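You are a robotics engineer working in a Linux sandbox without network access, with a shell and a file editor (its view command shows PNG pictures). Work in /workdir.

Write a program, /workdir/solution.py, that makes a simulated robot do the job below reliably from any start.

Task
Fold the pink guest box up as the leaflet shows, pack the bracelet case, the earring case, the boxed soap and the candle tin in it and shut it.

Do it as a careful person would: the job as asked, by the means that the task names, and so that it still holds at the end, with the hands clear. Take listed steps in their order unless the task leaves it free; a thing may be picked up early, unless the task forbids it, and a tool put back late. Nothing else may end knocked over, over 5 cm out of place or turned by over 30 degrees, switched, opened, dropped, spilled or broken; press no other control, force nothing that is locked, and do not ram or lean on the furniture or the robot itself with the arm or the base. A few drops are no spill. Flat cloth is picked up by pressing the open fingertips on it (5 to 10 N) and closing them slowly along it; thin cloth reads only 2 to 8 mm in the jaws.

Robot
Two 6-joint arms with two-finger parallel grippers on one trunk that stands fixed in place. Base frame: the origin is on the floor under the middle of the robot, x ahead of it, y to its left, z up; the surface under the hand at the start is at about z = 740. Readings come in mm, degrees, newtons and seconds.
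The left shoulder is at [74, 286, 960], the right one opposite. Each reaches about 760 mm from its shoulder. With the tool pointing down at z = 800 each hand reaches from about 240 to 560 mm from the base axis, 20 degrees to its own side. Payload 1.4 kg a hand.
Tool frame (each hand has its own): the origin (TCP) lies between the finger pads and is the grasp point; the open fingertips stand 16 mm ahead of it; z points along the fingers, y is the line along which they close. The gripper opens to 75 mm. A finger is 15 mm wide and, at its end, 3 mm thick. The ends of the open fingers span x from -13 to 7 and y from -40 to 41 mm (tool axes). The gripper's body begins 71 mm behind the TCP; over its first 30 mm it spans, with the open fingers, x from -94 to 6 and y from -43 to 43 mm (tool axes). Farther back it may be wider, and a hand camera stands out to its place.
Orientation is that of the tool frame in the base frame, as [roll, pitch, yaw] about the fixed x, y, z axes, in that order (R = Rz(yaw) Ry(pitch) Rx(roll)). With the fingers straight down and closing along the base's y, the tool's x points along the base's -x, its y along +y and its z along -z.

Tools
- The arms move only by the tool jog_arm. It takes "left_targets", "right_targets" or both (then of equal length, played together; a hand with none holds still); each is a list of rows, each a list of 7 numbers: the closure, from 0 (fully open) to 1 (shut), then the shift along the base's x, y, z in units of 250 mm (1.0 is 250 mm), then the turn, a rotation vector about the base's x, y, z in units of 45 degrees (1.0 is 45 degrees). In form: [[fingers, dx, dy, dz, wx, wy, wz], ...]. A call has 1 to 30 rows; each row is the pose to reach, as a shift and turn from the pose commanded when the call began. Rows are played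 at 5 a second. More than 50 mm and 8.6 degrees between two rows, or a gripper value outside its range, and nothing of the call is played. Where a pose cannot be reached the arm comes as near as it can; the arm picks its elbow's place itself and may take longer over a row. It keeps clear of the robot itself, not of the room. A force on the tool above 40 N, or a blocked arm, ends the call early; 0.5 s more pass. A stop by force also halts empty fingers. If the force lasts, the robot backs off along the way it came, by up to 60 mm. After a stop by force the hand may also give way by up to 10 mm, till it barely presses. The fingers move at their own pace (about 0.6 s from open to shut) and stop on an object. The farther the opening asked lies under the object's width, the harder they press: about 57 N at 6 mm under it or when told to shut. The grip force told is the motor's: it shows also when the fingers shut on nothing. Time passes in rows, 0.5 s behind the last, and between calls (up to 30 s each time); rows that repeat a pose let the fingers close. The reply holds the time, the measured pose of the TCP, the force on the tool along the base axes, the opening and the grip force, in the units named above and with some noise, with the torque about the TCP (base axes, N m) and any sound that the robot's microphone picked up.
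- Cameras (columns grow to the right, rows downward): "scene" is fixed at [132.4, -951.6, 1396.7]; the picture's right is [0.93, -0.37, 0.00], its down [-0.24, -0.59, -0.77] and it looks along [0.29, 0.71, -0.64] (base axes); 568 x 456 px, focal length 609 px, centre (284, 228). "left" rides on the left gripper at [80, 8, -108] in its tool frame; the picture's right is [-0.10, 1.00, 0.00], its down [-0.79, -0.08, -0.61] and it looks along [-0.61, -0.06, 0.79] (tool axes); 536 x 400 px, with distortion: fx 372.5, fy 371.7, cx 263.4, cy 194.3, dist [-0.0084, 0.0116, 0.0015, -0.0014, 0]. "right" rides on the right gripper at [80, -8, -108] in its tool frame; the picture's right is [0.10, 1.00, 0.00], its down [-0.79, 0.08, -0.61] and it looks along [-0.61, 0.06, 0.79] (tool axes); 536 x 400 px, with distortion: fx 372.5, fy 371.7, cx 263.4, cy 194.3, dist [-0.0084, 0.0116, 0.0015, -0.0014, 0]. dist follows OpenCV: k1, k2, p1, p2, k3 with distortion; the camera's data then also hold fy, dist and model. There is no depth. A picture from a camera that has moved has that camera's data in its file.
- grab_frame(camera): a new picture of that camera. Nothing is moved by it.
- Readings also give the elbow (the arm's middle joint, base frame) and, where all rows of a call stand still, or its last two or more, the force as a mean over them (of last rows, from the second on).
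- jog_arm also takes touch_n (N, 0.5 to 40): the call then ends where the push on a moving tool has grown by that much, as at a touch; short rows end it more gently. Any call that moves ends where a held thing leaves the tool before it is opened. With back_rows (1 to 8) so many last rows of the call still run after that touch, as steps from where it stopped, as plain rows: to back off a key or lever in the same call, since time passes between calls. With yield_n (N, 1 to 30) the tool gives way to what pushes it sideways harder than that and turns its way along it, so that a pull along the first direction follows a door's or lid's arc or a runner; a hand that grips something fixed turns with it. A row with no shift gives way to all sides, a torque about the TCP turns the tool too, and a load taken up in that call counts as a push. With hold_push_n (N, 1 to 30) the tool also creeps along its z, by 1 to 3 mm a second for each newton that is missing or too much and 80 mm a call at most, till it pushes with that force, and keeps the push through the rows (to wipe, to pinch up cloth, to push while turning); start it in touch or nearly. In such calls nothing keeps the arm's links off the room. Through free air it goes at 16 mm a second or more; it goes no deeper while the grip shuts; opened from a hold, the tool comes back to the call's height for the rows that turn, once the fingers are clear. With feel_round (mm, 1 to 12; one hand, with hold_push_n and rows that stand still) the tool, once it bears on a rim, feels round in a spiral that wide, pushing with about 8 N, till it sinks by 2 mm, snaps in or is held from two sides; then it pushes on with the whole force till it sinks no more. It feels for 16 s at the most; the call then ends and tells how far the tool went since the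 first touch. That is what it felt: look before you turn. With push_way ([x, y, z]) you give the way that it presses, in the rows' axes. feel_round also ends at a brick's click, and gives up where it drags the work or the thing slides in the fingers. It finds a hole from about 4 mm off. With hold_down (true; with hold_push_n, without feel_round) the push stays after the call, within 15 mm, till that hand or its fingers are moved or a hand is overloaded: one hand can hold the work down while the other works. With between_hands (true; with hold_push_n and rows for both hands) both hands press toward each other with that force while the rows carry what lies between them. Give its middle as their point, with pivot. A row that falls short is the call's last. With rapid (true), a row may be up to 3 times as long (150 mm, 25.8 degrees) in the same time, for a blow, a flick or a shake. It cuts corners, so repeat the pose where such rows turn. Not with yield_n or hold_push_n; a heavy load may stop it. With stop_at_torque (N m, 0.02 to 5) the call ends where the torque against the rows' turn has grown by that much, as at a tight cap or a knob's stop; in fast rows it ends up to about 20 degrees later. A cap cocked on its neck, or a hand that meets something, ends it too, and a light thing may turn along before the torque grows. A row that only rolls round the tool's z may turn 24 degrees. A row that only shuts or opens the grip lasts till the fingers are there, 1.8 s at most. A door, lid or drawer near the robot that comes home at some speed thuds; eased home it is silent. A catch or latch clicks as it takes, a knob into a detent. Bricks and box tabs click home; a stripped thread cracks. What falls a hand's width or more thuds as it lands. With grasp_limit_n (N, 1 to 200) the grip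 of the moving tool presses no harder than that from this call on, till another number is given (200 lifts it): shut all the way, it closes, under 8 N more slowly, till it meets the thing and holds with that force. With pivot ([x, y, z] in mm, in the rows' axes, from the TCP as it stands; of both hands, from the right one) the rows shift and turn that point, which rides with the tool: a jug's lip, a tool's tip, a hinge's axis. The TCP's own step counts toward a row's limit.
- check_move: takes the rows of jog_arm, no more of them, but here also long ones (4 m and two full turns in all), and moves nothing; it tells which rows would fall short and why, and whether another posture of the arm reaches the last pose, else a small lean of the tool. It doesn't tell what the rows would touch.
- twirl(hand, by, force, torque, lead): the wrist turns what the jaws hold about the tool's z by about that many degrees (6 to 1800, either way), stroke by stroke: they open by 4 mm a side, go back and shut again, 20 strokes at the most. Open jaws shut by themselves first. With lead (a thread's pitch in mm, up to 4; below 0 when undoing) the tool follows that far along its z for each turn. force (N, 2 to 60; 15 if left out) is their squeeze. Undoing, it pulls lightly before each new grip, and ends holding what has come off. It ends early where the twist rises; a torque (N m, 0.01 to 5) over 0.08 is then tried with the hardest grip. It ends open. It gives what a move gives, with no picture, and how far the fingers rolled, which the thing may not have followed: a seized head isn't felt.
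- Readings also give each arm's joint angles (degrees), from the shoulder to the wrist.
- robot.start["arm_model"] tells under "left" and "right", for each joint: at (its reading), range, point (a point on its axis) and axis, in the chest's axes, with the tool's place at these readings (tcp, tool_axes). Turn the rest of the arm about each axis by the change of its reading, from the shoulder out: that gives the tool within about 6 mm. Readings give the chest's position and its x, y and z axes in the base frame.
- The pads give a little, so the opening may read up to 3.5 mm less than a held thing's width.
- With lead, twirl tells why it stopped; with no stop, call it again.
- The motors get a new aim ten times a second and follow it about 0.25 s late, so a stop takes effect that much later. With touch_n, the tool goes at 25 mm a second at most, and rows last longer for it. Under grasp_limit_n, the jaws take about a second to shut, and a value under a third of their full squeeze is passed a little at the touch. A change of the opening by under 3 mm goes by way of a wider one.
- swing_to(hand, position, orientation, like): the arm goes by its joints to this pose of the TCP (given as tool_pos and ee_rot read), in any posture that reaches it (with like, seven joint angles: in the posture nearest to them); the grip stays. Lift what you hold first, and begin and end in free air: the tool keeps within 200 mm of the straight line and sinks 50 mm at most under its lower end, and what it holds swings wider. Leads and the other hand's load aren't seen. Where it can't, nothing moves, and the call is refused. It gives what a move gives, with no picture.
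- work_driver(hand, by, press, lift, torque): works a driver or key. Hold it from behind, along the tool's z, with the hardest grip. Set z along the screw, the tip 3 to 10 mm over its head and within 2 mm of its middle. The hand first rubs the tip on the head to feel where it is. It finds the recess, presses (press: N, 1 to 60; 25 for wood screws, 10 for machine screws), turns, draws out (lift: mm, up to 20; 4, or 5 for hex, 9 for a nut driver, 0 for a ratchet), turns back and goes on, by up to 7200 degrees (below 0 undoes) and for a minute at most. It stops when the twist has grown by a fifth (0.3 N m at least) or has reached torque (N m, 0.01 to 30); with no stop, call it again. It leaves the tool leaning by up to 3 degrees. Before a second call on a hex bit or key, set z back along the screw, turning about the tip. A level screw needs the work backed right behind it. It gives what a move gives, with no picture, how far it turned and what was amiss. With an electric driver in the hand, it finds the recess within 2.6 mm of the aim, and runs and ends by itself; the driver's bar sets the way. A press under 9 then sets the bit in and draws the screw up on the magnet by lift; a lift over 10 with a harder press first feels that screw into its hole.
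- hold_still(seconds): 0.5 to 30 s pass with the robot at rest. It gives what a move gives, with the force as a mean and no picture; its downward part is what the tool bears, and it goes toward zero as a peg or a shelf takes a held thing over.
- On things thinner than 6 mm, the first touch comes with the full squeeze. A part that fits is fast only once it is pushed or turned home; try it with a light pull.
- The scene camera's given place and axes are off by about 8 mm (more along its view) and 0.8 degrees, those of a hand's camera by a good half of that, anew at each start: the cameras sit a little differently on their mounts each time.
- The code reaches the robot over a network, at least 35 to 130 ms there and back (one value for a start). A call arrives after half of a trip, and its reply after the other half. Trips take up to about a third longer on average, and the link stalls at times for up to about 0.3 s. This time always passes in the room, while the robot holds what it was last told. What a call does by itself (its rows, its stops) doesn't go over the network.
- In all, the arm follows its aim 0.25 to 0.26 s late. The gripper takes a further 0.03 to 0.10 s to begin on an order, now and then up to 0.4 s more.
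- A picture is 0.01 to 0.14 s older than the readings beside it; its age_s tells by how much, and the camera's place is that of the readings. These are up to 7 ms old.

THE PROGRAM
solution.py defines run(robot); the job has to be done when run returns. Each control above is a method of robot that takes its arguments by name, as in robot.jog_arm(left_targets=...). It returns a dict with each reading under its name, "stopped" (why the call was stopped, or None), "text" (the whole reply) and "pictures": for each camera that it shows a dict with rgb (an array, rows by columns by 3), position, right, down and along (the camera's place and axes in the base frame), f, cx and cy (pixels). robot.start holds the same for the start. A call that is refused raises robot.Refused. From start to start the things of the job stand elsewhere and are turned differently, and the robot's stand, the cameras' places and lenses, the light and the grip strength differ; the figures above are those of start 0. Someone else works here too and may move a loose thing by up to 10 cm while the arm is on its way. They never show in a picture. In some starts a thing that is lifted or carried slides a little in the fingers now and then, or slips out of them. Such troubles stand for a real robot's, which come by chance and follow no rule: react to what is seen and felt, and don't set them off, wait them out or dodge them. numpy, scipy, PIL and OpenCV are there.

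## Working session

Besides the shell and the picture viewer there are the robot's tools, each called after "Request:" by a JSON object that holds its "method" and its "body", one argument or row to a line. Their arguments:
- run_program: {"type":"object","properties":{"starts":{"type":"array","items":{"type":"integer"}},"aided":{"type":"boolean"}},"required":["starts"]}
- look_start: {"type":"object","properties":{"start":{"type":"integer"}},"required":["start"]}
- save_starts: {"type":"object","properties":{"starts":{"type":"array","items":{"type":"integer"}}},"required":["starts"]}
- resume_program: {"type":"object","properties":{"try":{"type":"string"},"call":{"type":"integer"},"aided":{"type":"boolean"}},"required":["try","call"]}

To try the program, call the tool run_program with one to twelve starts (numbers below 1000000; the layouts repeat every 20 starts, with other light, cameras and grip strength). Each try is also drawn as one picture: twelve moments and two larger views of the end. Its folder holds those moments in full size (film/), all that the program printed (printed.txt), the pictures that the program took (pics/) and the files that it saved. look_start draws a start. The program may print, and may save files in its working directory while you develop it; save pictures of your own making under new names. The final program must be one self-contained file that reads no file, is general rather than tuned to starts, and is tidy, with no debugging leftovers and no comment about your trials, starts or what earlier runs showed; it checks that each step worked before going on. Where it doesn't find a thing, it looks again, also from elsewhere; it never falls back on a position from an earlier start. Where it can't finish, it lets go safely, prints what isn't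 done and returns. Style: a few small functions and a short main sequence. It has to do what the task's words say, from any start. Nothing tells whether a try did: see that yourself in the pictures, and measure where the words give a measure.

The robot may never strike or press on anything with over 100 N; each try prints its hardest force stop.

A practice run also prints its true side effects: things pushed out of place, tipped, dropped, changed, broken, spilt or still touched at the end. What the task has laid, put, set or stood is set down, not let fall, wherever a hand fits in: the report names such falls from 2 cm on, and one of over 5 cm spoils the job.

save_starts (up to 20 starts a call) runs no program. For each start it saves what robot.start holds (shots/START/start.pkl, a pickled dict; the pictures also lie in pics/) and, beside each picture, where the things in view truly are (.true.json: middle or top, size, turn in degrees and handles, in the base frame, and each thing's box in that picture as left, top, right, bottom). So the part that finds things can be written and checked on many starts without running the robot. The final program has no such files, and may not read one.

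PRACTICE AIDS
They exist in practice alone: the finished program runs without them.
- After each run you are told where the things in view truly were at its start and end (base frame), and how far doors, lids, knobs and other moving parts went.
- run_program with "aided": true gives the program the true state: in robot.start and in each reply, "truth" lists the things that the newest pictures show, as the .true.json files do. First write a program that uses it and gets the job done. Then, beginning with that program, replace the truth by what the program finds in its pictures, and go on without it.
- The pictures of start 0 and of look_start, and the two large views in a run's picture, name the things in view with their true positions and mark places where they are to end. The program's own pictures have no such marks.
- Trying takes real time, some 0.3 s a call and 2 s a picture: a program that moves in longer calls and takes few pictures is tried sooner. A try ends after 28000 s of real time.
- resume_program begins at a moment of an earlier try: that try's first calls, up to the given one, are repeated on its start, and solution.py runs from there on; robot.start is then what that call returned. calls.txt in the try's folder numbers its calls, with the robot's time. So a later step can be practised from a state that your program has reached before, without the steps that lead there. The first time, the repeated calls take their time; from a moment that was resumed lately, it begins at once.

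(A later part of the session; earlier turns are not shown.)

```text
truly, parts that move: pink guest box right back ear turns from 90 (shut) to 0 (open) degrees: 0 at the start, -30.6 to 90.7 on the way, 89.6 at the end; pink guest box right side turns from 90 (shut) to 0 (open) degrees: -0 at the start, -0 to 149.2 on the way, 89.5 at the end; pink guest box back wall turns from 90 (shut) to 0 (open) degrees: -0 at the start, -0.3 to 90.5 on the way, 89.6 at the end; pink guest box right lid wing turns from 90 (shut) to 0 (open) degrees: 0 at the start, 0 to 157.3 on the way, 90.8 at the end; pink guest box lid turns from 90 (shut) to 0 (open) degrees: 0 at the start, -1.5 to 92.6 on the way, 92.6 at the end; pink guest box right front ear turns from 90 (shut) to 0 (open) degrees: -0 at the start, -30.2 to 150.2 on the way, 89.6 at the end; pink guest box left back ear turns from 90 (shut) to 0 (open) degrees: 0 at the start, -37.3 to 157.2 on the way, 89.6 at the end; pink guest box front wall turns from 90 (shut) to 0 (open) degrees: -0 at the start, -0.3 to 90.2 on the way, 89.5 at the end

start 163: the program ran to its end; ended at 1343 s after 636 calls; force stops 0; side effects: none; picture: runs/060_start163/film.png
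truly, at the start (base frame, mm): pink guest box middle [298.0, -178.0, 750.0], turned -180.0 degrees; bracelet case middle [278.0, 227.0, 760.0], turned -147.0 degrees; pink guest box inside top [298.0, -180.0, 752.0], turned -180.0 degrees; earring case middle [258.0, 77.0, 762.0], turned -139.0 degrees; boxed soap middle [481.0, 60.0, 756.0], turned -156.0 degrees; candle tin middle [256.0, -619.0, 762.0], turned -97.0 degrees; pink guest box inner wall middle [298.0, -1.0, 750.0], turned to 0.0 degrees (shut 90.0, open 0.0); pink guest box wall top middle [298.0, -30.0, 750.0], turned to -0.0 degrees (shut 90.0, open 0.0); pink guest box front wall middle [298.0, -60.0, 750.0], turned to -0.0 degrees (shut 90.0, open 0.0); pink guest box left front ear middle [411.0, -61.0, 750.0], turned to -0.0 degrees (shut 90.0, open 0.0); pink guest box back wall middle [298.0, -297.0, 750.0], turned to -0.0 degrees (shut 90.0, open 0.0); packing board middle [298.0, -200.0, 744.0], turned -90.0 degrees; pink guest box lid middle [298.0, -410.0, 750.0], turned to 0.0 degrees (shut 90.0, open 0.0); pink guest box right lid wing middle [195.0, -413.0, 750.0], turned to 0.0 degrees (shut 90.0, open 0.0); pink guest box left back ear middle [411.0, -296.0, 750.0], turned to 0.0 degrees (shut 90.0, open 0.0); pink guest box left side middle [411.0, -178.0, 750.0], turned to -0.0 degrees (shut 90.0, open 0.0)
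truly, at the end (base frame, mm): pink guest box middle [340.0, -81.0, 750.0], turned -179.0 degrees; bracelet case middle [278.0, 227.0, 760.0], turned -147.0 degrees; pink guest box inside top [340.0, -83.0, 752.0], turned -179.0 degrees; earring case middle [415.0, 201.0, 762.0], turned -180.0 degrees; boxed soap middle [416.0, 301.0, 751.0], turned -180.0 degrees; candle tin middle [256.0, -619.0, 762.0], turned -97.0 degrees; pink guest box inner wall middle [338.0, 26.0, 815.0], turned to 76.2 degrees (shut 90.0, open 0.0); pink guest box wall top middle [338.0, 45.0, 795.0], turned to 13.3 degrees (shut 90.0, open 0.0); pink guest box right back ear middle [284.0, -170.0, 776.0], turned to 89.4 degrees (shut 90.0, open 0.0); pink guest box front wall middle [338.0, 27.0, 772.0], turned to 52.0 degrees (shut 90.0, open 0.0); pink guest box right front ear middle [282.0, 7.0, 776.0], turned to 88.3 degrees (shut 90.0, open 0.0); pink guest box left back ear middle [399.0, -168.0, 778.0], turned to 89.6 degrees (shut 90.0, open 0.0); pink guest box left front ear middle [397.0, 10.0, 778.0], turned to 86.6 degrees (shut 90.0, open 0.0); pink guest box right side middle [254.0, -82.0, 777.0], turned to 91.2 degrees (shut 90.0, open 0.0); pink guest box back wall middle [341.0, -199.0, 751.0], turned to 0.1 degrees (shut 90.0, open 0.0); packing board middle [298.0, -200.0, 744.0], turned -90.0 degrees
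truly, parts that move: pink guest box inner wall turns from 90 (shut) to 0 (open) degrees: 0 at the start, -0.1 to 129.7 on the way, 76.2 at the end; pink guest box wall top turns from 90 (shut) to 0 (open) degrees: -0 at the start, -0.3 to 60.5 on the way, 13.3 at the end; pink guest box front wall turns from 90 (shut) to 0 (open) degrees: -0 at the start, -0.3 to 90.6 on the way, 52 at the end; pink guest box left front ear turns from 90 (shut) to 0 (open) degrees: -0 at the start, -31.8 to 150.8 on the way, 86.6 at the end; pink guest box back wall turns from 90 (shut) to 0 (open) degrees: -0 at the start, -0.2 to 1.6 on the way, 0.1 at the end; pink guest box lid turns from 90 (shut) to 0 (open) degrees: 0 at the start, -0.3 to 0.1 on the way, -0.1 at the end; pink guest box right lid wing turns from 90 (shut) to 0 (open) degrees: 0 at the start, 0 to 0.1 on the way, 0.1 at the end; pink guest box left back ear turns from 90 (shut) to 0 (open) degrees: 0 at the start, -32.2 to 157.6 on the way, 89.6 at the end

start 164: the program ran to its end; ended at 1300 s after 562 calls; force stops 1, the hardest at 46 N; side effects: none; picture: runs/060_start164/film.png
truly, at the start (base frame, mm): pink guest box middle [282.0, -139.0, 750.0], turned 180.0 degrees; bracelet case middle [315.0, 296.0, 758.0], turned 128.0 degrees; pink guest box inside top [282.0, -141.0, 752.0], turned 180.0 degrees; earring case middle [276.0, 151.0, 762.0], turned -112.0 degrees; boxed soap middle [366.0, 106.0, 760.0], turned -152.0 degrees; candle tin middle [350.0, -575.0, 762.0], turned 50.0 degrees; pink guest box left back ear middle [394.0, -258.0, 750.0], turned to 0.0 degrees (shut 90.0, open 0.0); pink guest box back wall middle [281.0, -258.0, 750.0], turned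 to -0.0 degrees (shut 90.0, open 0.0); packing board middle [282.0, -161.0, 744.0], turned -90.0 degrees; pink guest box left side middle [395.0, -140.0, 750.0], turned to -0.0 degrees (shut 90.0, open 0.0); pink guest box inner wall middle [283.0, 38.0, 750.0], turned to 0.0 degrees (shut 90.0, open 0.0); pink guest box wall top middle [283.0, 9.0, 750.0], turned to -0.0 degrees (shut 90.0, open 0.0); pink guest box front wall middle [283.0, -21.0, 750.0], turned to -0.0 degrees (shut 90.0, open 0.0); pink guest box lid middle [281.0, -371.0, 750.0], turned to 0.0 degrees (shut 90.0, open 0.0); pink guest box left lid wing middle [383.0, -375.0, 750.0], turned to 0.0 degrees (shut 90.0, open 0.0); pink guest box left front ear middle [396.0, -23.0, 750.0], turned to -0.0 degrees (shut 90.0, open 0.0)
truly, at the end (base frame, mm): pink guest box middle [381.0, -23.0, 750.0], turned 179.0 degrees; pink guest box inside top [381.0, -25.0, 752.0], turned 179.0 degrees; packing board middle [282.0, -161.0, 744.0], turned -90.0 degrees; pink guest box wall top middle [383.0, 66.0, 804.0], turned to 88.3 degrees (shut 90.0, open 0.0); pink guest box back wall middle [379.0, -116.0, 777.0], turned to 87.8 degrees (shut 90.0, open 0.0); pink guest box front wall middle [383.0, 69.0, 777.0], turned to 89.5 degrees (shut 90.0, open 0.0); pink guest box inner wall middle [383.0, 62.0, 778.0], turned to 90.9 degrees (shut 90.0, open 0.0); pink guest box lid flap middle [382.0, 57.0, 775.0], turned to 85.4 degrees (shut 90.0, open 0.0); pink guest box lid middle [381.0, -30.0, 800.0], turned to 94.4 degrees (shut 90.0, open 0.0); pink guest box right side middle [294.0, -21.0, 777.0], turned to 89.8 degrees (shut 90.0, open 0.0); pink guest box left lid wing middle [463.0, -29.0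, 779.0], turned to 88.5 degrees (shut 90.0, open 0.0); pink guest box left side middle [467.0, -25.0, 777.0], turned to 90.2 degrees (shut 90.0, open 0.0); guest box leaflet middle [618.0, -123.0, 873.0], turned -94.0 degrees; pink polishing cloth middle [541.0, -634.0, 779.0]
truly, parts that move: pink guest box left back ear turns from 90 (shut) to 0 (open) degrees: 0 at the start, -74.5 to 157.4 on the way, 90 at the end; pink guest box back wall turns from 90 (shut) to 0 (open) degrees: -0 at the start, -0.3 to 90.5 on the way, 87.8 at the end; pink guest box left side turns from 90 (shut) to 0 (open) degrees: -0 at the start, -0 to 159.9 on the way, 90.2 at the end; pink guest box inner wall turns from 90 (shut) to 0 (open) degrees: 0 at the start, -0.8 to 110.2 on the way, 90.9 at the end; pink guest box wall top turns from 90 (shut) to 0 (open) degrees: -0 at the start, -0 to 97.3 on the way, 88.3 at the end; pink guest box front wall turns from 90 (shut) to 0 (open) degrees: -0 at the start, -0.3 to 90 on the way, 89.5 at the end; pink guest box lid turns from 90 (shut) to 0 (open) degrees: 0 at the start, -1.4 to 94.4 on the way, 94.4 at the end; pink guest box left lid wing turns from 90 (shut) to 0 (open) degrees: 0 at the start, 0 to 151.6 on the way, 88.5 at the end

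start 165: the program ran to its end; ended at 1241 s after 548 calls; force stops 1, the hardest at 40 N; side effects: none; picture: runs/060_start165/film.png
truly, at the start (base frame, mm): pink guest box middle [435.0, -194.0, 750.0], turned -179.0 degrees; bracelet case middle [436.0, 218.0, 760.0], turned 148.0 degrees; pink guest box inside top [435.0, -196.0, 752.0], turned -179.0 degrees; earring case middle [313.0, 141.0, 762.0], turned -89.0 degrees; boxed soap middle [581.0, 168.0, 760.0], turned -108.0 degrees; candle tin middle [406.0, -672.0, 759.0], turned 70.0 degrees; pink guest box right side middle [321.0, -195.0, 750.0], turned to -0.0 degrees (shut 90.0, open 0.0); pink guest box right back ear middle [323.0, -313.0, 750.0], turned to 0.0 degrees (shut 90.0, open 0.0); pink guest box right front ear middle [321.0, -78.0, 750.0], turned to -0.0 degrees (shut 90.0, open 0.0); packing board middle [435.0, -216.0, 744.0], turned -89.0 degrees; pink guest box back wall middle [436.0, -312.0, 750.0], turned to -0.0 degrees (shut 90.0, open 0.0); pink guest box inner wall middle [433.0, -17.0, 750.0], turned to 0.0 degrees (shut 90.0, open 0.0); pink guest box wall top middle [433.0, -46.0, 750.0], turned to 0.0 degrees (shut 90.0, open 0.0); pink guest box front wall middle [434.0, -76.0, 750.0], turned to -0.0 degrees (shut 90.0, open 0.0); pink guest box right lid wing middle [334.0, -430.0, 750.0], turned to 0.0 degrees (shut 90.0, open 0.0); pink guest box lid middle [437.0, -425.0, 750.0], turned to 0.0 degrees (shut 90.0, open 0.0)
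truly, at the end (base frame, mm): pink guest box middle [413.0, -21.0, 750.0], turned 179.0 degrees; pink guest box inside top [413.0, -23.0, 752.0], turned 179.0 degrees; packing board middle [435.0, -216.0, 744.0], turned -89.0 degrees; pink guest box wall top middle [414.0, 67.0, 804.0], turned to 89.2 degrees (shut 90.0, open 0.0); pink guest box right back ear middle [354.0, -108.0, 777.0], turned to 90.8 degrees (shut 90.0, open 0.0); pink guest box back wall middle [411.0, -113.0, 777.0], turned to 89.7 degrees (shut 90.0, open 0.0); pink guest box front wall middle [414.0, 71.0, 777.0], turned to 89.5 degrees (shut 90.0, open 0.0); pink guest box inner wall middle [414.0, 63.0, 777.0], turned to 90.0 degrees (shut 90.0, open 0.0); pink guest box lid flap middle [414.0, 60.0, 775.0], turned to 87.7 degrees (shut 90.0, open 0.0); pink guest box lid middle [413.0, -27.0, 800.0], turned to 92.5 degrees (shut 90.0, open 0.0); pink guest box right side middle [326.0, -20.0, 777.0], turned to 90.0 degrees (shut 90.0, open 0.0); pink guest box left lid wing middle [492.0, -25.0, 779.0], turned to 96.1 degrees (shut 90.0, open 0.0); pink guest box left side middle [499.0, -22.0, 777.0], turned to 89.5 degrees (shut 90.0, open 0.0); guest box leaflet middle [770.0, -111.0, 873.0], turned -101.0 degrees
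truly, parts that move: pink guest box right side turns from 90 (shut) to 0 (open) degrees: -0 at the start, -0 to 156.8 on the way, 90 at the end; pink guest box right back ear turns from 90 (shut) to 0 (open) degrees: 0 at the start, -61.9 to 157.6 on the way, 90.8 at the end; pink guest box right front ear turns from 90 (shut) to 0 (open) degrees: -0 at the start, -64.6 to 150.1 on the way, 89.6 at the end; pink guest box back wall turns from 90 (shut) to 0 (open) degrees: -0 at the start, -0.2 to 90.5 on the way, 89.7 at the end; pink guest box inner wall turns from 90 (shut) to 0 (open) degrees: 0 at the start, -1.1 to 109.5 on the way, 90 at the end; pink guest box wall top turns from 90 (shut) to 0 (open) degrees: 0 at the start, 0 to 97.3 on the way, 89.2 at the end; pink guest box front wall turns from 90 (shut) to 0 (open) degrees: -0 at the start, -0.1 to 90.4 on the way, 89.5 at the end; pink guest box right lid wing turns from 90 (shut) to 0 (open) degrees: 0 at the start, 0 to 162.2 on the way, 90.1 at the end

start 166: the program ran to its end; ended at 886 s after 403 calls; force stops 1, the hardest at 40 N; side effects: none; picture: runs/060_start166/film.png
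truly, at the start (base frame, mm): pink guest box middle [448.0, -28.0, 750.0], turned 179.0 degrees; bracelet case middle [542.0, 348.0, 760.0], turned -179.0 degrees; pink guest box inside top [448.0, -30.0, 752.0], turned 179.0 degrees; earring case middle [311.0, 179.0, 762.0], turned -176.0 degrees; boxed soap middle [405.0, 372.0, 760.0], turned 118.0 degrees; candle tin middle [414.0, -431.0, 762.0], turned -20.0 degrees; pink guest box right side middle [335.0, -26.0, 750.0], turned to 0.0 degrees (shut 90.0, open 0.0); pink guest box right back ear middle [333.0, -143.0, 750.0], turned to 0.0 degrees (shut 90.0, open 0.0); pink guest box right front ear middle [338.0, 92.0, 750.0], turned to -0.0 degrees (shut 90.0, open 0.0); pink guest box back wall middle [446.0, -146.0, 750.0], turned to -0.0 degrees (shut 90.0, open 0.0); packing board middle [448.0, -50.0, 744.0], turned -91.0 degrees; pink guest box right lid wing middle [341.0, -260.0, 750.0], turned to 0.0 degrees (shut 90.0, open 0.0); pink guest box inner wall middle [452.0, 150.0, 750.0], turned to 0.0 degrees (shut 90.0, open 0.0); pink guest box wall top middle [451.0, 120.0, 750.0], turned to -0.0 degrees (shut 90.0, open 0.0); pink guest box front wall middle [451.0, 90.0, 750.0], turned to -0.0 degrees (shut 90.0, open 0.0); pink guest box lid middle [443.0, -259.0, 750.0], turned to 0.0 degrees (shut 90.0, open 0.0)
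truly, at the end (base frame, mm): pink guest box middle [396.0, -9.0, 750.0], turned 180.0 degrees; bracelet case middle [542.0, 348.0, 760.0], turned -179.0 degrees; pink guest box inside top [396.0, -10.0, 752.0], turned 180.0 degrees; earring case middle [351.0, 274.0, 762.0], turned 88.0 degrees; boxed soap middle [405.0, 372.0, 760.0], turned 118.0 degrees; candle tin middle [413.0, -431.0, 762.0], turned -20.0 degrees; pink guest box inner wall middle [396.0, 97.0, 814.0], turned to 74.3 degrees (shut 90.0, open 0.0); pink guest box wall top middle [397.0, 117.0, 796.0], turned to 18.1 degrees (shut 90.0, open 0.0); pink guest box right back ear middle [338.0, -97.0, 776.0], turned to 89.7 degrees (shut 90.0, open 0.0); pink guest box front wall middle [396.0, 99.0, 772.0], turned to 52.0 degrees (shut 90.0, open 0.0); pink guest box right front ear middle [340.0, 81.0, 776.0], turned to 88.5 degrees (shut 90.0, open 0.0); pink guest box right side middle [310.0, -8.0, 777.0], turned to 91.6 degrees (shut 90.0, open 0.0); pink guest box left back ear middle [451.0, -98.0, 776.0], turned to 89.4 degrees (shut 90.0, open 0.0); pink guest box left front ear middle [453.0, 80.0, 776.0], turned to 88.6 degrees (shut 90.0, open 0.0); pink guest box back wall middle [395.0, -127.0, 751.0], turned to 0.1 degrees (shut 90.0, open 0.0); packing board middle [448.0, -50.0, 744.0], turned -91.0 degrees
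truly, parts that move: pink guest box right side turns from 90 (shut) to 0 (open) degrees: 0 at the start, 0 to 159.3 on the way, 91.6 at the end; pink guest box right back ear turns from 90 (shut) to 0 (open) degrees: 0 at the start, -72.4 to 157.2 on the way, 89.7 at the end; pink guest box right front ear turns from 90 (shut) to 0 (open) degrees: -0 at the start, -72.5 to 150.7 on the way, 88.5 at the end; pink guest box back wall turns from 90 (shut) to 0 (open) degrees: -0 at the start, -0.4 to 0.9 on the way, 0.1 at the end; pink guest box right lid wing turns from 90 (shut) to 0 (open) degrees: 0 at the start, 0 to 0.1 on the way, 0 at the end; pink guest box inner wall turns from 90 (shut) to 0 (open) degrees: 0 at the start, -0.1 to 131 on the way, 74.3 at the end; pink guest box wall top turns from 90 (shut) to 0 (open) degrees: -0 at the start, -1.1 to 60.4 on the way, 18.1 at the end; pink guest box front wall turns from 90 (shut) to 0 (open) degrees: -0 at the start, -0.9 to 90.6 on the way, 52 at the end

start 167: the program ran to its end; ended at 1340 s after 605 calls; force stops 1, the hardest at 40 N; side effects: none; picture: runs/060_start167/film.png
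truly, at the start (base frame, mm): pink guest box middle [437.0, -130.0, 750.0], turned -179.0 degrees; bracelet case middle [398.0, 242.0, 760.0], turned -168.0 degrees; pink guest box inside top [437.0, -132.0, 752.0], turned -179.0 degrees; earring case middle [346.0, 342.0, 753.0], turned 101.0 degrees; boxed soap middle [541.0, 215.0, 760.0], turned 92.0 degrees; candle tin middle [571.0, -512.0, 762.0], turned -60.0 degrees; pink guest box right front ear middle [323.0, -14.0, 750.0], turned to -0.0 degrees (shut 90.0, open 0.0); pink guest box inner wall middle [435.0, 47.0, 750.0], turned to 0.0 degrees (shut 90.0, open 0.0); pink guest box right lid wing middle [336.0, -366.0, 750.0], turned to 0.0 degrees (shut 90.0, open 0.0); pink guest box wall top middle [435.0, 18.0, 750.0], turned to -0.0 degrees (shut 90.0, open 0.0); pink guest box front wall middle [436.0, -12.0, 750.0], turned to -0.0 degrees (shut 90.0, open 0.0); pink guest box lid flap middle [440.0, -470.0, 750.0], turned to 0.0 degrees (shut 90.0, open 0.0); pink guest box lid middle [439.0, -361.0, 750.0], turned to 0.0 degrees (shut 90.0, open 0.0); pink guest box right back ear middle [325.0, -249.0, 750.0], turned to 0.0 degrees (shut 90.0, open 0.0); pink guest box right side middle [324.0, -131.0, 750.0], turned to 0.0 degrees (shut 90.0, open 0.0); pink guest box left front ear middle [549.0, -12.0, 750.0], turned to -0.0 degrees (shut 90.0, open 0.0)
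truly, at the end (base frame, mm): pink guest box middle [416.0, -28.0, 750.0], turned -180.0 degrees; pink guest box right back ear middle [359.0, -116.0, 777.0], turned to 89.5 degrees (shut 90.0, open 0.0); pink guest box back wall middle [417.0, -120.0, 777.0], turned to 88.0 degrees (shut 90.0, open 0.0); pink guest box wall top middle [416.0, 61.0, 804.0], turned to 89.0 degrees (shut 90.0, open 0.0); packing board middle [437.0, -152.0, 744.0], turned -89.0 degrees; pink guest box right front ear middle [359.0, 60.0, 777.0], turned to 89.6 degrees (shut 90.0, open 0.0); pink guest box front wall middle [416.0, 64.0, 777.0], turned to 89.5 degrees (shut 90.0, open 0.0); pink guest box inner wall middle [416.0, 57.0, 777.0], turned to 90.2 degrees (shut 90.0, open 0.0); pink guest box lid flap middle [416.0, 52.0, 775.0], turned to 85.6 degrees (shut 90.0, open 0.0); pink guest box lid middle [416.0, -35.0, 800.0], turned to 94.2 degrees (shut 90.0, open 0.0); pink guest box right lid wing middle [335.0, -32.0, 779.0], turned to 90.2 degrees (shut 90.0, open 0.0); pink guest box right side middle [330.0, -28.0, 777.0], turned to 89.6 degrees (shut 90.0, open 0.0); pink guest box left side middle [503.0, -28.0, 777.0], turned to 90.1 degrees (shut 90.0, open 0.0); guest box leaflet middle [769.0, -104.0, 873.0], turned -94.0 degrees
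truly, parts that move: pink guest box right front ear turns from 90 (shut) to 0 (open) degrees: -0 at the start, -60.6 to 149.7 on the way, 89.6 at the end; pink guest box inner wall turns from 90 (shut) to 0 (open) degrees: 0 at the start, -0.8 to 111.3 on the way, 90.2 at the end; pink guest box right lid wing turns from 90 (shut) to 0 (open) degrees: 0 at the start, 0 to 158.3 on the way, 90.2 at the end; pink guest box wall top turns from 90 (shut) to 0 (open) degrees: -0 at the start, -0 to 97 on the way, 89 at the end; pink guest box front wall turns from 90 (shut) to 0 (open) degrees: -0 at the start, -0.3 to 90 on the way, 89.5 at the end; pink guest box lid flap turns from 90 (shut) to 0 (open) degrees: 0 at the start, 0 to 122.1 on the way, 85.6 at the end; pink guest box lid turns from 90 (shut) to 0 (open) degrees: 0 at the start, -1.3 to 94.2 on the way, 94.2 at the end; pink guest box right back ear turns from 90 (shut) to 0 (open) degrees: 0 at the start, -60.5 to 156.5 on the way, 89.5 at the end

start 168: the program ran to its end; ended at 1161 s after 523 calls; force stops 0; side effects: none; picture: runs/060_start168/film.png
truly, at the start (base frame, mm): pink guest box middle [346.0, -79.0, 750.0], turned -179.0 degrees; bracelet case middle [330.0, 308.0, 760.0], turned -144.0 degrees; pink guest box inside top [346.0, -80.0, 752.0], turned -179.0 degrees; boxed soap middle [444.0, 347.0, 759.0], turned 48.0 degrees; candle tin middle [503.0, -434.0, 762.0], turned -2.0 degrees; packing board middle [347.0, -100.0, 744.0], turned -89.0 degrees; pink guest box back wall middle [348.0, -197.0, 750.0], turned to -0.0 degrees (shut 90.0, open 0.0); pink guest box right side middle [233.0, -80.0, 750.0], turned to -0.0 degrees (shut 90.0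, open 0.0); pink guest box right back ear middle [235.0, -198.0, 750.0], turned to 0.0 degrees (shut 90.0, open 0.0); pink guest box inner wall middle [344.0, 99.0, 750.0], turned to 0.0 degrees (shut 90.0, open 0.0); pink guest box left side middle [459.0, -77.0, 750.0], turned to -0.0 degrees (shut 90.0, open 0.0); pink guest box wall top middle [344.0, 70.0, 750.0], turned to 0.0 degrees (shut 90.0, open 0.0); pink guest box left back ear middle [461.0, -194.0, 750.0], turned to 0.0 degrees (shut 90.0, open 0.0); pink guest box front wall middle [345.0, 40.0, 750.0], turned to -0.0 degrees (shut 90.0, open 0.0); pink guest box right front ear middle [232.0, 37.0, 750.0], turned to -0.0 degrees (shut 90.0, open 0.0); pink guest box lid middle [350.0, -310.0, 750.0], turned to 0.0 degrees (shut 90.0, open 0.0)
truly, at the end (base frame, mm): pink guest box middle [389.0, -19.0, 750.0], turned -179.0 degrees; pink guest box right back ear middle [333.0, -108.0, 777.0], turned to 89.8 degrees (shut 90.0, open 0.0); pink guest box back wall middle [390.0, -112.0, 777.0], turned to 87.8 degrees (shut 90.0, open 0.0); pink guest box wall top middle [387.0, 69.0, 804.0], turned to 89.7 degrees (shut 90.0, open 0.0); pink guest box right front ear middle [330.0, 68.0, 777.0], turned to 89.6 degrees (shut 90.0, open 0.0); pink guest box front wall middle [387.0, 73.0, 777.0], turned to 89.5 degrees (shut 90.0, open 0.0); pink guest box inner wall middle [387.0, 65.0, 777.0], turned to 89.5 degrees (shut 90.0, open 0.0); pink guest box lid flap middle [387.0, 61.0, 775.0], turned to 85.4 degrees (shut 90.0, open 0.0); packing board middle [346.0, -101.0, 744.0], turned -89.0 degrees; pink guest box lid middle [389.0, -26.0, 800.0], turned to 94.4 degrees (shut 90.0, open 0.0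); pink guest box right lid wing middle [307.0, -25.0, 779.0], turned to 90.4 degrees (shut 90.0, open 0.0); pink guest box right side middle [302.0, -21.0, 777.0], turned to 89.8 degrees (shut 90.0, open 0.0); pink guest box left side middle [475.0, -18.0, 777.0], turned to 89.8 degrees (shut 90.0, open 0.0); guest box leaflet middle [650.0, -110.0, 873.0], turned -86.0 degrees; pink polishing cloth middle [591.0, -584.0, 779.0]
truly, parts that move: pink guest box back wall turns from 90 (shut) to 0 (open) degrees: -0 at the start, -0.4 to 90.5 on the way, 87.8 at the end; pink guest box right side turns from 90 (shut) to 0 (open) degrees: -0 at the start, -0 to 157 on the way, 89.8 at the end; pink guest box right back ear turns from 90 (shut) to 0 (open) degrees: 0 at the start, -62.1 to 156.6 on the way, 89.8 at the end; pink guest box inner wall turns from 90 (shut) to 0 (open) degrees: 0 at the start, -0.4 to 109.7 on the way, 89.5 at the end; pink guest box left side turns from 90 (shut) to 0 (open) degrees: -0 at the start, -0 to 159.7 on the way, 89.8 at the end; pink guest box wall top turns from 90 (shut) to 0 (open) degrees: 0 at the start, 0 to 97.4 on the way, 89.7 at the end; pink guest box left back ear turns from 90 (shut) to 0 (open) degrees: 0 at the start, -73.9 to 157.1 on the way, 89.5 at the end; pink guest box front wall turns from 90 (shut) to 0 (open) degrees: -0 at the start, -0.3 to 90.5 on the way, 89.5 at the end

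start 169: the program ran to its end; ended at 1198 s after 534 calls; force stops 2, the hardest at 40 N; side effects: none; picture: runs/060_start169/film.png
truly, at the start (base frame, mm): pink guest box middle [448.0, -28.0, 750.0], turned 180.0 degrees; bracelet case middle [556.0, 388.0, 760.0], turned 170.0 degrees; pink guest box inside top [448.0, -30.0, 752.0], turned 180.0 degrees; earring case middle [481.0, 246.0, 762.0], turned 18.0 degrees; boxed soap middle [627.0, 286.0, 755.0], turned 82.0 degrees; candle tin middle [399.0, -456.0, 762.0], turned -11.0 degrees; pink guest box right front ear middle [335.0, 89.0, 750.0], turned to -0.0 degrees (shut 90.0, open 0.0); pink guest box inner wall middle [448.0, 149.0, 750.0], turned to 0.0 degrees (shut 90.0, open 0.0); pink guest box wall top middle [448.0, 120.0, 750.0], turned to -0.0 degrees (shut 90.0, open 0.0); pink guest box front wall middle [448.0, 90.0, 750.0], turned to -0.0 degrees (shut 90.0, open 0.0); pink guest box lid flap middle [448.0, -368.0, 750.0], turned to 0.0 degrees (shut 90.0, open 0.0); pink guest box right lid wing middle [345.0, -263.0, 750.0], turned to 0.0 degrees (shut 90.0, open 0.0); pink guest box right side middle [335.0, -28.0, 750.0], turned to -0.0 degrees (shut 90.0, open 0.0); pink guest box left front ear middle [561.0, 89.0, 750.0], turned to -0.0 degrees (shut 90.0, open 0.0); pink guest box lid middle [448.0, -260.0, 750.0], turned to 0.0 degrees (shut 90.0, open 0.0); packing board middle [448.0, -50.0, 744.0], turned -90.0 degrees
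truly, at the end (base frame, mm): pink guest box middle [392.0, 11.0, 750.0], turned 178.0 degrees; pink guest box wall top middle [395.0, 99.0, 804.0], turned to 88.2 degrees (shut 90.0, open 0.0); pink guest box front wall middle [395.0, 103.0, 777.0], turned to 89.5 degrees (shut 90.0, open 0.0); pink guest box inner wall middle [395.0, 96.0, 778.0], turned to 91.0 degrees (shut 90.0, open 0.0); pink guest box lid flap middle [395.0, 91.0, 775.0], turned to 85.5 degrees (shut 90.0, open 0.0); pink guest box back wall middle [389.0, -82.0, 777.0], turned to 87.8 degrees (shut 90.0, open 0.0); packing board middle [448.0, -50.0, 744.0], turned -90.0 degrees; pink guest box lid middle [392.0, 4.0, 800.0], turned to 94.3 degrees (shut 90.0, open 0.0); pink guest box right side middle [306.0, 14.0, 777.0], turned to 90.0 degrees (shut 90.0, open 0.0); pink guest box right lid wing middle [310.0, 9.0, 779.0], turned to 90.6 degrees (shut 90.0, open 0.0); pink guest box left side middle [479.0, 8.0, 777.0], turned to 89.8 degrees (shut 90.0, open 0.0)
truly, parts that move: pink guest box right front ear turns from 90 (shut) to 0 (open) degrees: -0 at the start, -78.7 to 149.6 on the way, 89.6 at the end; pink guest box inner wall turns from 90 (shut) to 0 (open) degrees: 0 at the start, -1.1 to 110.4 on the way, 91 at the end; pink guest box wall top turns from 90 (shut) to 0 (open) degrees: -0 at the start, -0 to 97.2 on the way, 88.2 at the end; pink guest box front wall turns from 90 (shut) to 0 (open) degrees: -0 at the start, -0.2 to 90.2 on the way, 89.5 at the end; pink guest box lid flap turns from 90 (shut) to 0 (open) degrees: 0 at the start, 0 to 118.8 on the way, 85.5 at the end; pink guest box right lid wing turns from 90 (shut) to 0 (open) degrees: 0 at the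 start, 0 to 162 on the way, 90.6 at the end; pink guest box right side turns from 90 (shut) to 0 (open) degrees: -0 at the start, -0 to 161 on the way, 90 at the end; pink guest box left front ear turns from 90 (shut) to 0 (open) degrees: -0 at the start, -51.6 to 150.7 on the way, 89.6 at the end

start 170: the program ran to its end; ended at 1079 s after 506 calls; force stops 0; side effects: none; picture: runs/060_start170/film.png
truly, at the start (base frame, mm): pink guest box middle [439.0, 9.0, 750.0], turned 178.0 degrees; bracelet case middle [631.0, 344.0, 756.0], turned -82.0 degrees; pink guest box inside top [439.0, 7.0, 752.0], turned 178.0 degrees; earring case middle [352.0, 257.0, 762.0], turned -106.0 degrees; boxed soap middle [487.0, 256.0, 760.0], turned -25.0 degrees; candle tin middle [487.0, -396.0, 762.0], turned -177.0 degrees; pink guest box right back ear middle [323.0, -106.0, 750.0], turned to 0.0 degrees (shut 90.0, open 0.0); pink guest box inner wall middle [444.0, 186.0, 750.0], turned to 0.0 degrees (shut 90.0, open 0.0); pink guest box wall top middle [443.0, 157.0, 750.0], turned to -0.0 degrees (shut 90.0, open 0.0); pink guest box right front ear middle [330.0, 129.0, 750.0], turned to -0.0 degrees (shut 90.0, open 0.0); pink guest box right lid wing middle [330.0, -223.0, 750.0], turned to 0.0 degrees (shut 90.0, open 0.0); pink guest box front wall middle [443.0, 127.0, 750.0], turned to -0.0 degrees (shut 90.0, open 0.0); pink guest box back wall middle [436.0, -109.0, 750.0], turned to -0.0 degrees (shut 90.0, open 0.0); pink guest box right side middle [326.0, 12.0, 750.0], turned to -0.0 degrees (shut 90.0, open 0.0); pink guest box lid middle [433.0, -222.0, 750.0], turned to 0.0 degrees (shut 90.0, open 0.0); packing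 board middle [439.0, -13.0, 744.0], turned -92.0 degrees
truly, at the end (base frame, mm): pink guest box middle [403.0, 6.0, 750.0], turned 179.0 degrees; pink guest box wall top middle [405.0, 94.0, 804.0], turned to 90.4 degrees (shut 90.0, open 0.0); pink guest box back wall middle [401.0, -87.0, 777.0], turned to 87.8 degrees (shut 90.0, open 0.0); pink guest box front wall middle [405.0, 98.0, 777.0], turned to 89.5 degrees (shut 90.0, open 0.0); pink guest box inner wall middle [405.0, 91.0, 777.0], turned to 88.8 degrees (shut 90.0, open 0.0); pink guest box lid flap middle [405.0, 86.0, 775.0], turned to 85.4 degrees (shut 90.0, open 0.0); pink guest box lid middle [403.0, -1.0, 800.0], turned to 94.4 degrees (shut 90.0, open 0.0); pink guest box right lid wing middle [321.0, 3.0, 779.0], turned to 89.8 degrees (shut 90.0, open 0.0); pink guest box right side middle [317.0, 8.0, 777.0], turned to 89.9 degrees (shut 90.0, open 0.0); packing board middle [439.0, -13.0, 744.0], turned -92.0 degrees; pink guest box left side middle [490.0, 4.0, 777.0], turned to 89.9 degrees (shut 90.0, open 0.0)
truly, parts that move: pink guest box right back ear turns from 90 (shut) to 0 (open) degrees: 0 at the start, -74.3 to 157 on the way, 90 at the end; pink guest box inner wall turns from 90 (shut) to 0 (open) degrees: 0 at the start, -0.1 to 111.4 on the way, 88.8 at the end; pink guest box wall top turns from 90 (shut) to 0 (open) degrees: -0 at the start, -0 to 97.1 on the way, 90.4 at the end; pink guest box right front ear turns from 90 (shut) to 0 (open) degrees: -0 at the start, -74.3 to 150 on the way, 89.6 at the end; pink guest box right lid wing turns from 90 (shut) to 0 (open) degrees: 0 at the start, 0 to 158.1 on the way, 89.8 at the end; pink guest box front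 wall turns from 90 (shut) to 0 (open) degrees: -0 at the start, -0.2 to 90.3 on the way, 89.5 at the end; pink guest box back wall turns from 90 (shut) to 0 (open) degrees: -0 at the start, -0.5 to 90.5 on the way, 87.8 at the end; pink guest box right side turns from 90 (shut) to 0 (open) degrees: -0 at the start, -0 to 159.8 on the way, 89.9 at the end

start 171: the program ran to its end; ended at 1362 s after 636 calls; force stops 0; side effects: none; picture: runs/060_start171/film.png
truly, at the start (base frame, mm): pink guest box middle [290.0, -166.0, 750.0], turned -179.0 degrees; bracelet case middle [212.0, 256.0, 759.0], turned 176.0 degrees; pink guest box inside top [290.0, -167.0, 752.0], turned -179.0 degrees; earring case middle [313.0, 124.0, 762.0], turned 136.0 degrees; boxed soap middle [327.0, 256.0, 760.0], turned 94.0 degrees; candle tin middle [317.0, -610.0, 762.0], turned 144.0 degrees; pink guest box left side middle [404.0, -163.0, 750.0], turned to -0.0 degrees (shut 90.0, open 0.0); packing board middle [291.0, -187.0, 744.0], turned -89.0 degrees; pink guest box back wall middle [293.0, -284.0, 750.0], turned to -0.0 degrees (shut 90.0, open 0.0); pink guest box left back ear middle [406.0, -281.0, 750.0], turned to 0.0 degrees (shut 90.0, open 0.0); pink guest box inner wall middle [287.0, 12.0, 750.0], turned to 0.0 degrees (shut 90.0, open 0.0); pink guest box wall top middle [287.0, -18.0, 750.0], turned to 0.0 degrees (shut 90.0, open 0.0); pink guest box front wall middle [288.0, -47.0, 750.0], turned to -0.0 degrees (shut 90.0, open 0.0); pink guest box left front ear middle [401.0, -46.0, 750.0], turned to -0.0 degrees (shut 90.0, open 0.0); pink guest box lid middle [295.0, -397.0, 750.0], turned to 0.0 degrees (shut 90.0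, open 0.0); pink guest box left lid wing middle [398.0, -398.0, 750.0], turned to 0.0 degrees (shut 90.0, open 0.0)
truly, at the end (base frame, mm): pink guest box middle [387.0, -5.0, 750.0], turned -179.0 degrees; pink guest box inside top [387.0, -6.0, 752.0], turned -179.0 degrees; pink guest box wall top middle [385.0, 84.0, 804.0], turned to 88.3 degrees (shut 90.0, open 0.0); packing board middle [291.0, -187.0, 744.0], turned -89.0 degrees; pink guest box front wall middle [385.0, 87.0, 777.0], turned to 89.5 degrees (shut 90.0, open 0.0); pink guest box inner wall middle [385.0, 80.0, 778.0], turned to 90.9 degrees (shut 90.0, open 0.0); pink guest box lid flap middle [385.0, 76.0, 775.0], turned to 86.6 degrees (shut 90.0, open 0.0); pink guest box back wall middle [389.0, -97.0, 777.0], turned to 88.7 degrees (shut 90.0, open 0.0); pink guest box lid middle [387.0, -11.0, 800.0], turned to 93.4 degrees (shut 90.0, open 0.0); pink guest box right side middle [300.0, -7.0, 777.0], turned to 89.8 degrees (shut 90.0, open 0.0); pink guest box left side middle [473.0, -2.0, 777.0], turned to 89.6 degrees (shut 90.0, open 0.0); pink guest box left lid wing middle [470.0, -6.0, 779.0], turned to 88.2 degrees (shut 90.0, open 0.0); guest box leaflet middle [634.0, -173.0, 873.0], turned -101.0 degrees
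truly, parts that move: pink guest box left side turns from 90 (shut) to 0 (open) degrees: -0 at the start, -0 to 146.5 on the way, 89.6 at the end; pink guest box back wall turns from 90 (shut) to 0 (open) degrees: -0 at the start, -0.5 to 90.5 on the way, 88.7 at the end; pink guest box left back ear turns from 90 (shut) to 0 (open) degrees: 0 at the start, -23.2 to 156.7 on the way, 89.5 at the end; pink guest box inner wall turns from 90 (shut) to 0 (open) degrees: 0 at the start, -0.3 to 110.8 on the way, 90.9 at the end; pink guest box wall top turns from 90 (shut) to 0 (open) degrees: 0 at the start, 0 to 97.8 on the way, 88.3 at the end; pink guest box front wall turns from 90 (shut) to 0 (open) degrees: -0 at the start, -0.5 to 90.5 on the way, 89.5 at the end; pink guest box left front ear turns from 90 (shut) to 0 (open) degrees: -0 at the start, -22.9 to 150.4 on the way, 89.6 at the end; pink guest box lid turns from 90 (shut) to 0 (open) degrees: 0 at the start, -1.4 to 93.4 on the way, 93.4 at the end
```

```bash
cd /workdir; for s in 160 161 162 163 164 165 166 167 168 169 170 171; do echo "== $s $(tail -1 runs/060_start$s/log.txt | cut -c1-40)"; grep "RETRY\|FAILED\|   ! " runs/060_start$s/log.txt | grep -v "click, click" | sed "s/; the commanded pose is now the measured one//; s/(the readings are from after the stop)//; s/'attempt', //" | cut -c1-190; done
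```

```text
== 160 KEPT failed 567 1361.4 cpu 288
   ! 176 ['stopped in row 7 (left hand): the arm was blocked (hand on something outside)']
RETRY HeldUp('stopped in row 7 (left hand): the arm was blocked (hand on something outside)') ['fold_sides', 'fold_up', 'sweep', 'press', 'move', 'play', 'heed']
RETRY Failed('the back wall would not stay up') ['raise_lid']
RETRY Failed('the back wall would not stay up') ['raise_lid']
RETRY Failed('the back wall would not stay up') ['raise_lid']
RETRY Failed('the back wall would not stay up') ['raise_lid']
RETRY Failed('the left hand missed the box') ['raise_lid', 'press']
FAILED raising the back wall Failed('the back wall would not stay up') ['raise_lid']
== 161 DONE
== 162 DONE
== 163 KEPT failed 632 1336.0 cpu 357
RETRY Failed('the right camera does not see the blank well') ['get_ready', 'calibrate']
RETRY Failed('the right camera does not see the blank well') ['get_ready', 'calibrate']
RETRY Failed('the box does not look as expected') ['fold_sides', 'fold_up', 'lift', 'see']
   ! 450 ['left hand out of reach, approached as far as the arm can: row 16 (row 16: the arm would meet the other arm; short by 4.0 mm and 6.0 degrees)']
RETRY HeldUp('the left arm fell short') ['fold_front_ears', 'fold_ears', 'turn_ear', 'move', 'play']
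RETRY Failed('the inner wall did not roll in') ['fold_front', 'roll_front', 'lock_front']
RETRY Failed('the inner wall did not roll in') ['fold_front', 'roll_front', 'lock_front']
RETRY Failed('the inner wall did not roll in') ['fold_front', 'roll_front', 'lock_front']
RETRY Failed('the inner wall did not roll in') ['fold_front', 'roll_front', 'lock_front']
RETRY Failed('the tabs did not click home') ['fold_front', 'roll_front']
FAILED locking the front wall Failed('the tabs did not click home') ['fold_front', 'roll_front']
== 164 DONE
   ! 163 ['stopped in row 3 (left hand): the force on the tool passed its limit at 46 N ']
== 165 DONE
   ! 235 ['stopped in row 5 (right hand): the force on the tool passed its limit at 40 N ']
== 166 KEPT failed 399 878.9 cpu 179
   ! 158 ['stopped in row 5 (left hand): the force on the tool passed its limit at 40 N ']
RETRY Failed('the tabs did not click home') ['fold_front', 'roll_front']
RETRY Failed('the tabs did not click home') ['fold_front', 'roll_front']
RETRY Failed('the inner wall did not roll in') ['fold_front', 'roll_front', 'lock_front']
RETRY Failed('the inner wall did not roll in') ['fold_front', 'roll_front', 'lock_front']
RETRY Failed('the inner wall did not roll in') ['fold_front', 'roll_front', 'lock_front']
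FAILED locking the front wall Failed('the inner wall did not roll in') ['fold_front', 'roll_front', 'lock_front']
== 167 DONE
   ! 147 ['stopped in row 5 (right hand): the force on the tool passed its limit at 40 N ']
== 168 DONE
== 169 DONE
   ! 167 ['stopped in row 3 (left hand): the arm was blocked (hand on something outside)']
   ! 310 ['stopped in row 5 (right hand): the force on the tool passed its limit at 40 N ']
   ! 320 ['stopped in row 5 (right hand): the force on the tool passed its limit at 40 N ']
== 170 DONE
   ! 147 ['stopped in row 3 (left hand): the arm was blocked (hand on something outside)']
RETRY Failed('the left hand missed the box') ['raise_lid', 'press']
RETRY Failed('the left hand missed the box') ['raise_lid', 'press']
== 171 DONE
   ! 118 ['right hand out of reach, approached as far as the arm can: row 18 (row 18: the arm would meet the other arm; short by 4.0 mm and 0.0 degrees)']
RETRY HeldUp('the right arm fell short') ['fold_sides', 'fold_up', 'sweep', 'move', 'play']
   ! 119 ['right hand out of reach, approached as far as the arm can: row 1 (row 1: the arm would meet the other arm; short by 40.0 mm and 7.0 degrees)']
   ! 123 ['left hand out of reach, approached as far as the arm can: row 1 (row 1: the arm would meet the other arm; short by 6.0 mm and 1.0 degrees)']
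   ! 125 ['left hand out of reach, approached as far as the arm can: row 1 (row 1: the arm would meet the other arm; short by 29.0 mm and 4.0 degrees)']
   ! 127 ['left hand out of reach, approached as far as the arm can: row 1 (row 1: the arm would meet the other arm; short by 30.0 mm and 4.0 degrees)']
   ! 129 ['left hand out of reach, approached as far as the arm can: row 1 (row 1: the arm would meet the other arm; short by 20.0 mm and 0.0 degrees)']
RETRY NoRoom('the hands have no room') ['fold_front_ears', 'fold_ears', 'turn_ear', 'choose']
```

```bash
cd /workdir; awk '/KEPT fold_front /{p=1} p' runs/060_start160/log.txt | cut -c1-175 | head -64; echo; awk '/KEPT fold_wings/{p=1} p' runs/060_start170/log.txt | cut -c1-175 | head -20
```

```text
KEPT fold_front 322 734.1 cpu 175
bring [349.7 -82.2] [65.6 51.2  0. ] -1
in the way bracelet case
    fit bracelet [ 98. 288.  10.] 0.69 0.89 err [0.7 1.7 2.3] 0 tilt 7/0
   home [0.6 2.1 0. ] [ 0.4 -0.2  0.3]
327 at [-84. 104.] -0  T=90 I=89 | l [100. 288.  10.] off [ 1. -2.  4.] w 64 g 0 f [ 0. -0.  1.]
328 shut [-84. 104.] -0   | l [ 99. 288.   6.] off [ 0. -2.  1.] w 38 g 28 f [ 1. -1. -0.]
    fit bracelet [-80. 303.  81.] 0.61 0.45 err [1.7 0.1 0. ] 1 tilt 2/0
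   seat [ 2.5  1.1 -3. ]
   home [-2.6 -1.9  0. ] [-0.6 -1.  -1.1]
333 down [-84. 104.] -0   | l [-80. 301.   5.] off [ 1.  4. -0.] w 38 g 27 f [ 0. -0.  4.]
    fit bracelet [-83. 301.   9.] 0.71 0.68 err [ 1.5 -0.5  0.8] 0 tilt 3/0
343 see [-14. 156.] 0.0 q0.80 err [0.8 3.8] 0.1 Sf=92/90 Sn=90/90 own 0.80/0.76
346 edge [-15. 152.] -0  Ebf=73 | r [ 82. -88.  -2.] off [ 0.  1. -0.] w 65 g 10 f [ 6.  0. 18.]
348 held [-14. 151.] -0   | r [ 50. -91.  -2.] off [-31.  -2.  -1.] w 0 g 34 f [-3.  0. 17.]
353 see [-13. 150.] 0.4 q0.90 err [-0.5 -1.2] 0.4 Wf=0/1 own 0.90/0.94
356 edge [-13. 151.] -0   | r [ 85. -97.  -2.] off [ 1. -2. -1.] w 65 g 15 f [-1. -0. 18.]
358 held [-13. 151.] 1  Wf=10 | r [ 59. -97.   2.] off [-24.  -2.   3.] w 16 g 0 f [-5.  2. 18.]
363 see [-11. 150.] 0.8 q0.92 err [ 0.7 -1.3] -0.1 Wf=10/10 own 0.92/0.98
366 edge [-12. 151.] 1   | r [ 88. -92.  -2.] off [ 1.  2. -0.] w 61 g 14 f [ 7.  1. 18.]
368 held [-16. 155.] -1  Wf=38 | r [ 79. -93.  10.] off [-8.  1. 11.] w 40 g 14 f [ 1. -0. 13.]
374 see [-14. 153.] -1.1 q0.83 err [ 1.4 -0.5] -0.0 Wf=19/20 own 0.83/0.98
   sweep right [  95.3 -246.8    3.5] 0 [ -0.9 -50.    0. ] 0.0
   press [ 0.2  6.5 -3.7]
380 top [-17. 154.] -2  Wf=168 | r [ -9. -94.   6.] off [-2. -2. -6.] w 75 g 0 f [ 2. -1.  4.]
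387 see [-14. 153.] -1.5 q0.83 err [ 2.1 -0.3] 0.5 Wf=101/99 own 0.83/0.95
   closing 63 3.6
391 edge [-17. 154.] -2  Wf=99 | r [-121.  -88.   -2.] off [-5.  1. -1.] w 61 g 13 f [-1. -2. 19.]
393 held [-17. 154.] -2  Wn=6 | r [-95. -90.   3.] off [21. -1.  5.] w 11 g 0 f [ 1. -0. 15.]
398 see [-17. 157.] -1.7 q0.76 err [-0.4  3.3] 0.4 Wn=6/6 own 0.76/0.71
   closing 61 3.6
402 edge [-17. 154.] -2   | r [-122.  -86.   -2.] off [-3. -1. -1.] w 59 g 13 f [-1. -2. 18.]
404 held [-16. 155.] -1  Wn=19 | r [-96. -88.   0.] off [23. -3.  2.] w 0 g 40 f [-3.  1. 14.]
409 see [-16. 155.] -1.1 q0.72 err [-0.7 -0.1] -0.1 Wn=22/19 own 0.72/0.20 0.72/0.20 0.72/0.20
   sweep right [-104.7 -243.     3.5] 0 [ -1. -50.   0.] 0.0
   press [ 0.8  7.4 -3.7]
414 top [-16. 155.] -1  Wn=165 | r [-28. -91.   9.] off [ 5. -1. -3.] w 75 g 1 f [-3. -0.  4.]
421 see [-14. 154.] -1.1 q0.79 err [ 1.6 -0.7] -0.1 Wn=97/97 own 0.79/0.68
424 edge [-16. 153.] -1  Wn=97 | r [ -20. -180.   -1.] off [ 1. -4.  1.] w 62 g 14 f [ 5. -2. 18.]
426 held [-16. 153.] -1  P=9 | r [ -19. -154.    3.] off [ 1. 23.  4.] w 9 g 0 f [ 1.  3. 15.]
431 see [-15. 153.] -0.9 q0.79 err [0.2 0.2] 0.2 P=10/9 own 0.79/0.48
   closing 63 5.0
435 edge [-16. 151.] -1   | r [ -20. -182.   -1.] off [ 1. -4.  1.] w 62 g 11 f [ 0. -0. 19.]
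437 held [-15. 162.] -1  P=41 | r [ -19. -173.   12.] off [ 2.  5. 14.] w 41 g 16 f [ 2.  0. 17.]
443 see [-14. 161.] -1.1 q0.79 err [ 1.1 -1.1] -0.1 P=24/20 own 0.79/0.68
   sweep right [  -6.6 -335.9    5.1] 0 [ -1. -50.   0.] 0.0
   press [-0.2  5.7 -3.9]
447 top [-15. 162.] -1  P=116 | r [ -18. -104.   31.] off [ 0.  2. -1.] w 75 g 1 f [ 0. -4.  1.]
454 see [-14. 163.] -1.0 q0.84 err [1.1 1.4] 0.1 P=67/67 own 0.77/0.38 0.77/0.38 0.84/0.79
KEPT fold_wings_and_flap 454 1054.2 cpu 227
room right 6.26
   press [ 0.6  5.9 -5.8]
459 up [-17. 165.] -2 15 L=70 Wn=89 P=66 | r [-101.   72.  162.] off [ -4. -15.   7.] w 3 g 15 f [-1. -6. -1.]
461 rest [-17. 162.] -1 4 L=30 | r [-101.  -23.  121.] off [-2.  2. -1.] w 30 g 0 f [ 1.  0. -1.]
466 see [-19. 162.] -1.2 q0.66 err [-2.5  1.4] -0.1 B=-2/-1 L=29/28 own 0.66/0.65
RETRY Failed('the back wall would not stay up') ['attempt', 'raise_lid']
466 retry [-17. 161.] -1  L=28 
476 see [-15. 157.] -1.8 q0.68 err [ 1.4 -3.8] -0.7 B=2/-1 L=25/28 own 0.68/0.33 0.68/0.33 0.41/0.00
room right 6.26
   press [-1.1  4.6 -3.8]
481 up [-18. 163.] -2 12 L=73 | r [-102.   70.  158.] off [ -3. -13.   3.] w 3 g 14 f [-3. -5. -0.]
483 rest [-18. 160.] -2  L=31 | r [-105.   -3.  132.] off [-2.  1. -2.] w 30 g 0 f [ 0.  1. -1.]
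488 see [-15. 157.] -2.6 q0.73 err [ 2.5 -2.8] -0.5 B=2/-1 L=28/31 own 0.73/0.55
RETRY Failed('the back wall would not stay up') ['attempt', 'raise_lid']

KEPT fold_wings_and_flap 370 811.8 cpu 152
room right 6.26
   press [-17.3  24.8 -39.4]
RETRY Failed('the left hand missed the box') ['attempt', 'raise_lid', 'press']
373 retry [-42.   6.] 3  P=67 
383 see [-41.   2.] 2.0 q0.88 err [-1.7  3.4] 0.5 B=1/-0 L=-0/0 own 0.88/0.97
room right 6.26
   press [-14.9  25.1 -38.4]
RETRY Failed('the left hand missed the box') ['attempt', 'raise_lid', 'press']
386 retry [-39.  -1.] 2   
396 see [-37.  -9.] 1.0 q0.85 err [-2.4 -1.2] 0.5 B=1/0 L=-1/-0 own 0.85/0.95
room right 6.26
   press [ 0.   5.7 -3.8]
401 up [-36.  -8.] 1 3 L=6 Wn=89 | r [-120.  -96.  159.] off [-2. -9.  5.] w 3 g 13 f [-5. -6. -1.]
403 rest [-36.  -7.] 1  L=-1 | r [-118. -198.  122.] off [-2.  2. -1.] w 30 g 0 f [ 1.  0. -0.]
408 see [-37.  -7.] 0.2 q0.80 err [-0.9  1.3] -0.4 B=25/24 L=-2/-2 own 0.80/0.57
KEPT raise_lid 408 896.6 cpu 164
room None -inf
    fit bracelet [184. 340.   3.] 0.78 1.23 err [0.3 0.2 0. ] -0 tilt 12/14
   home [-0.2 -1.8  0. ] [-0.2 -1.2 -2.7]
```

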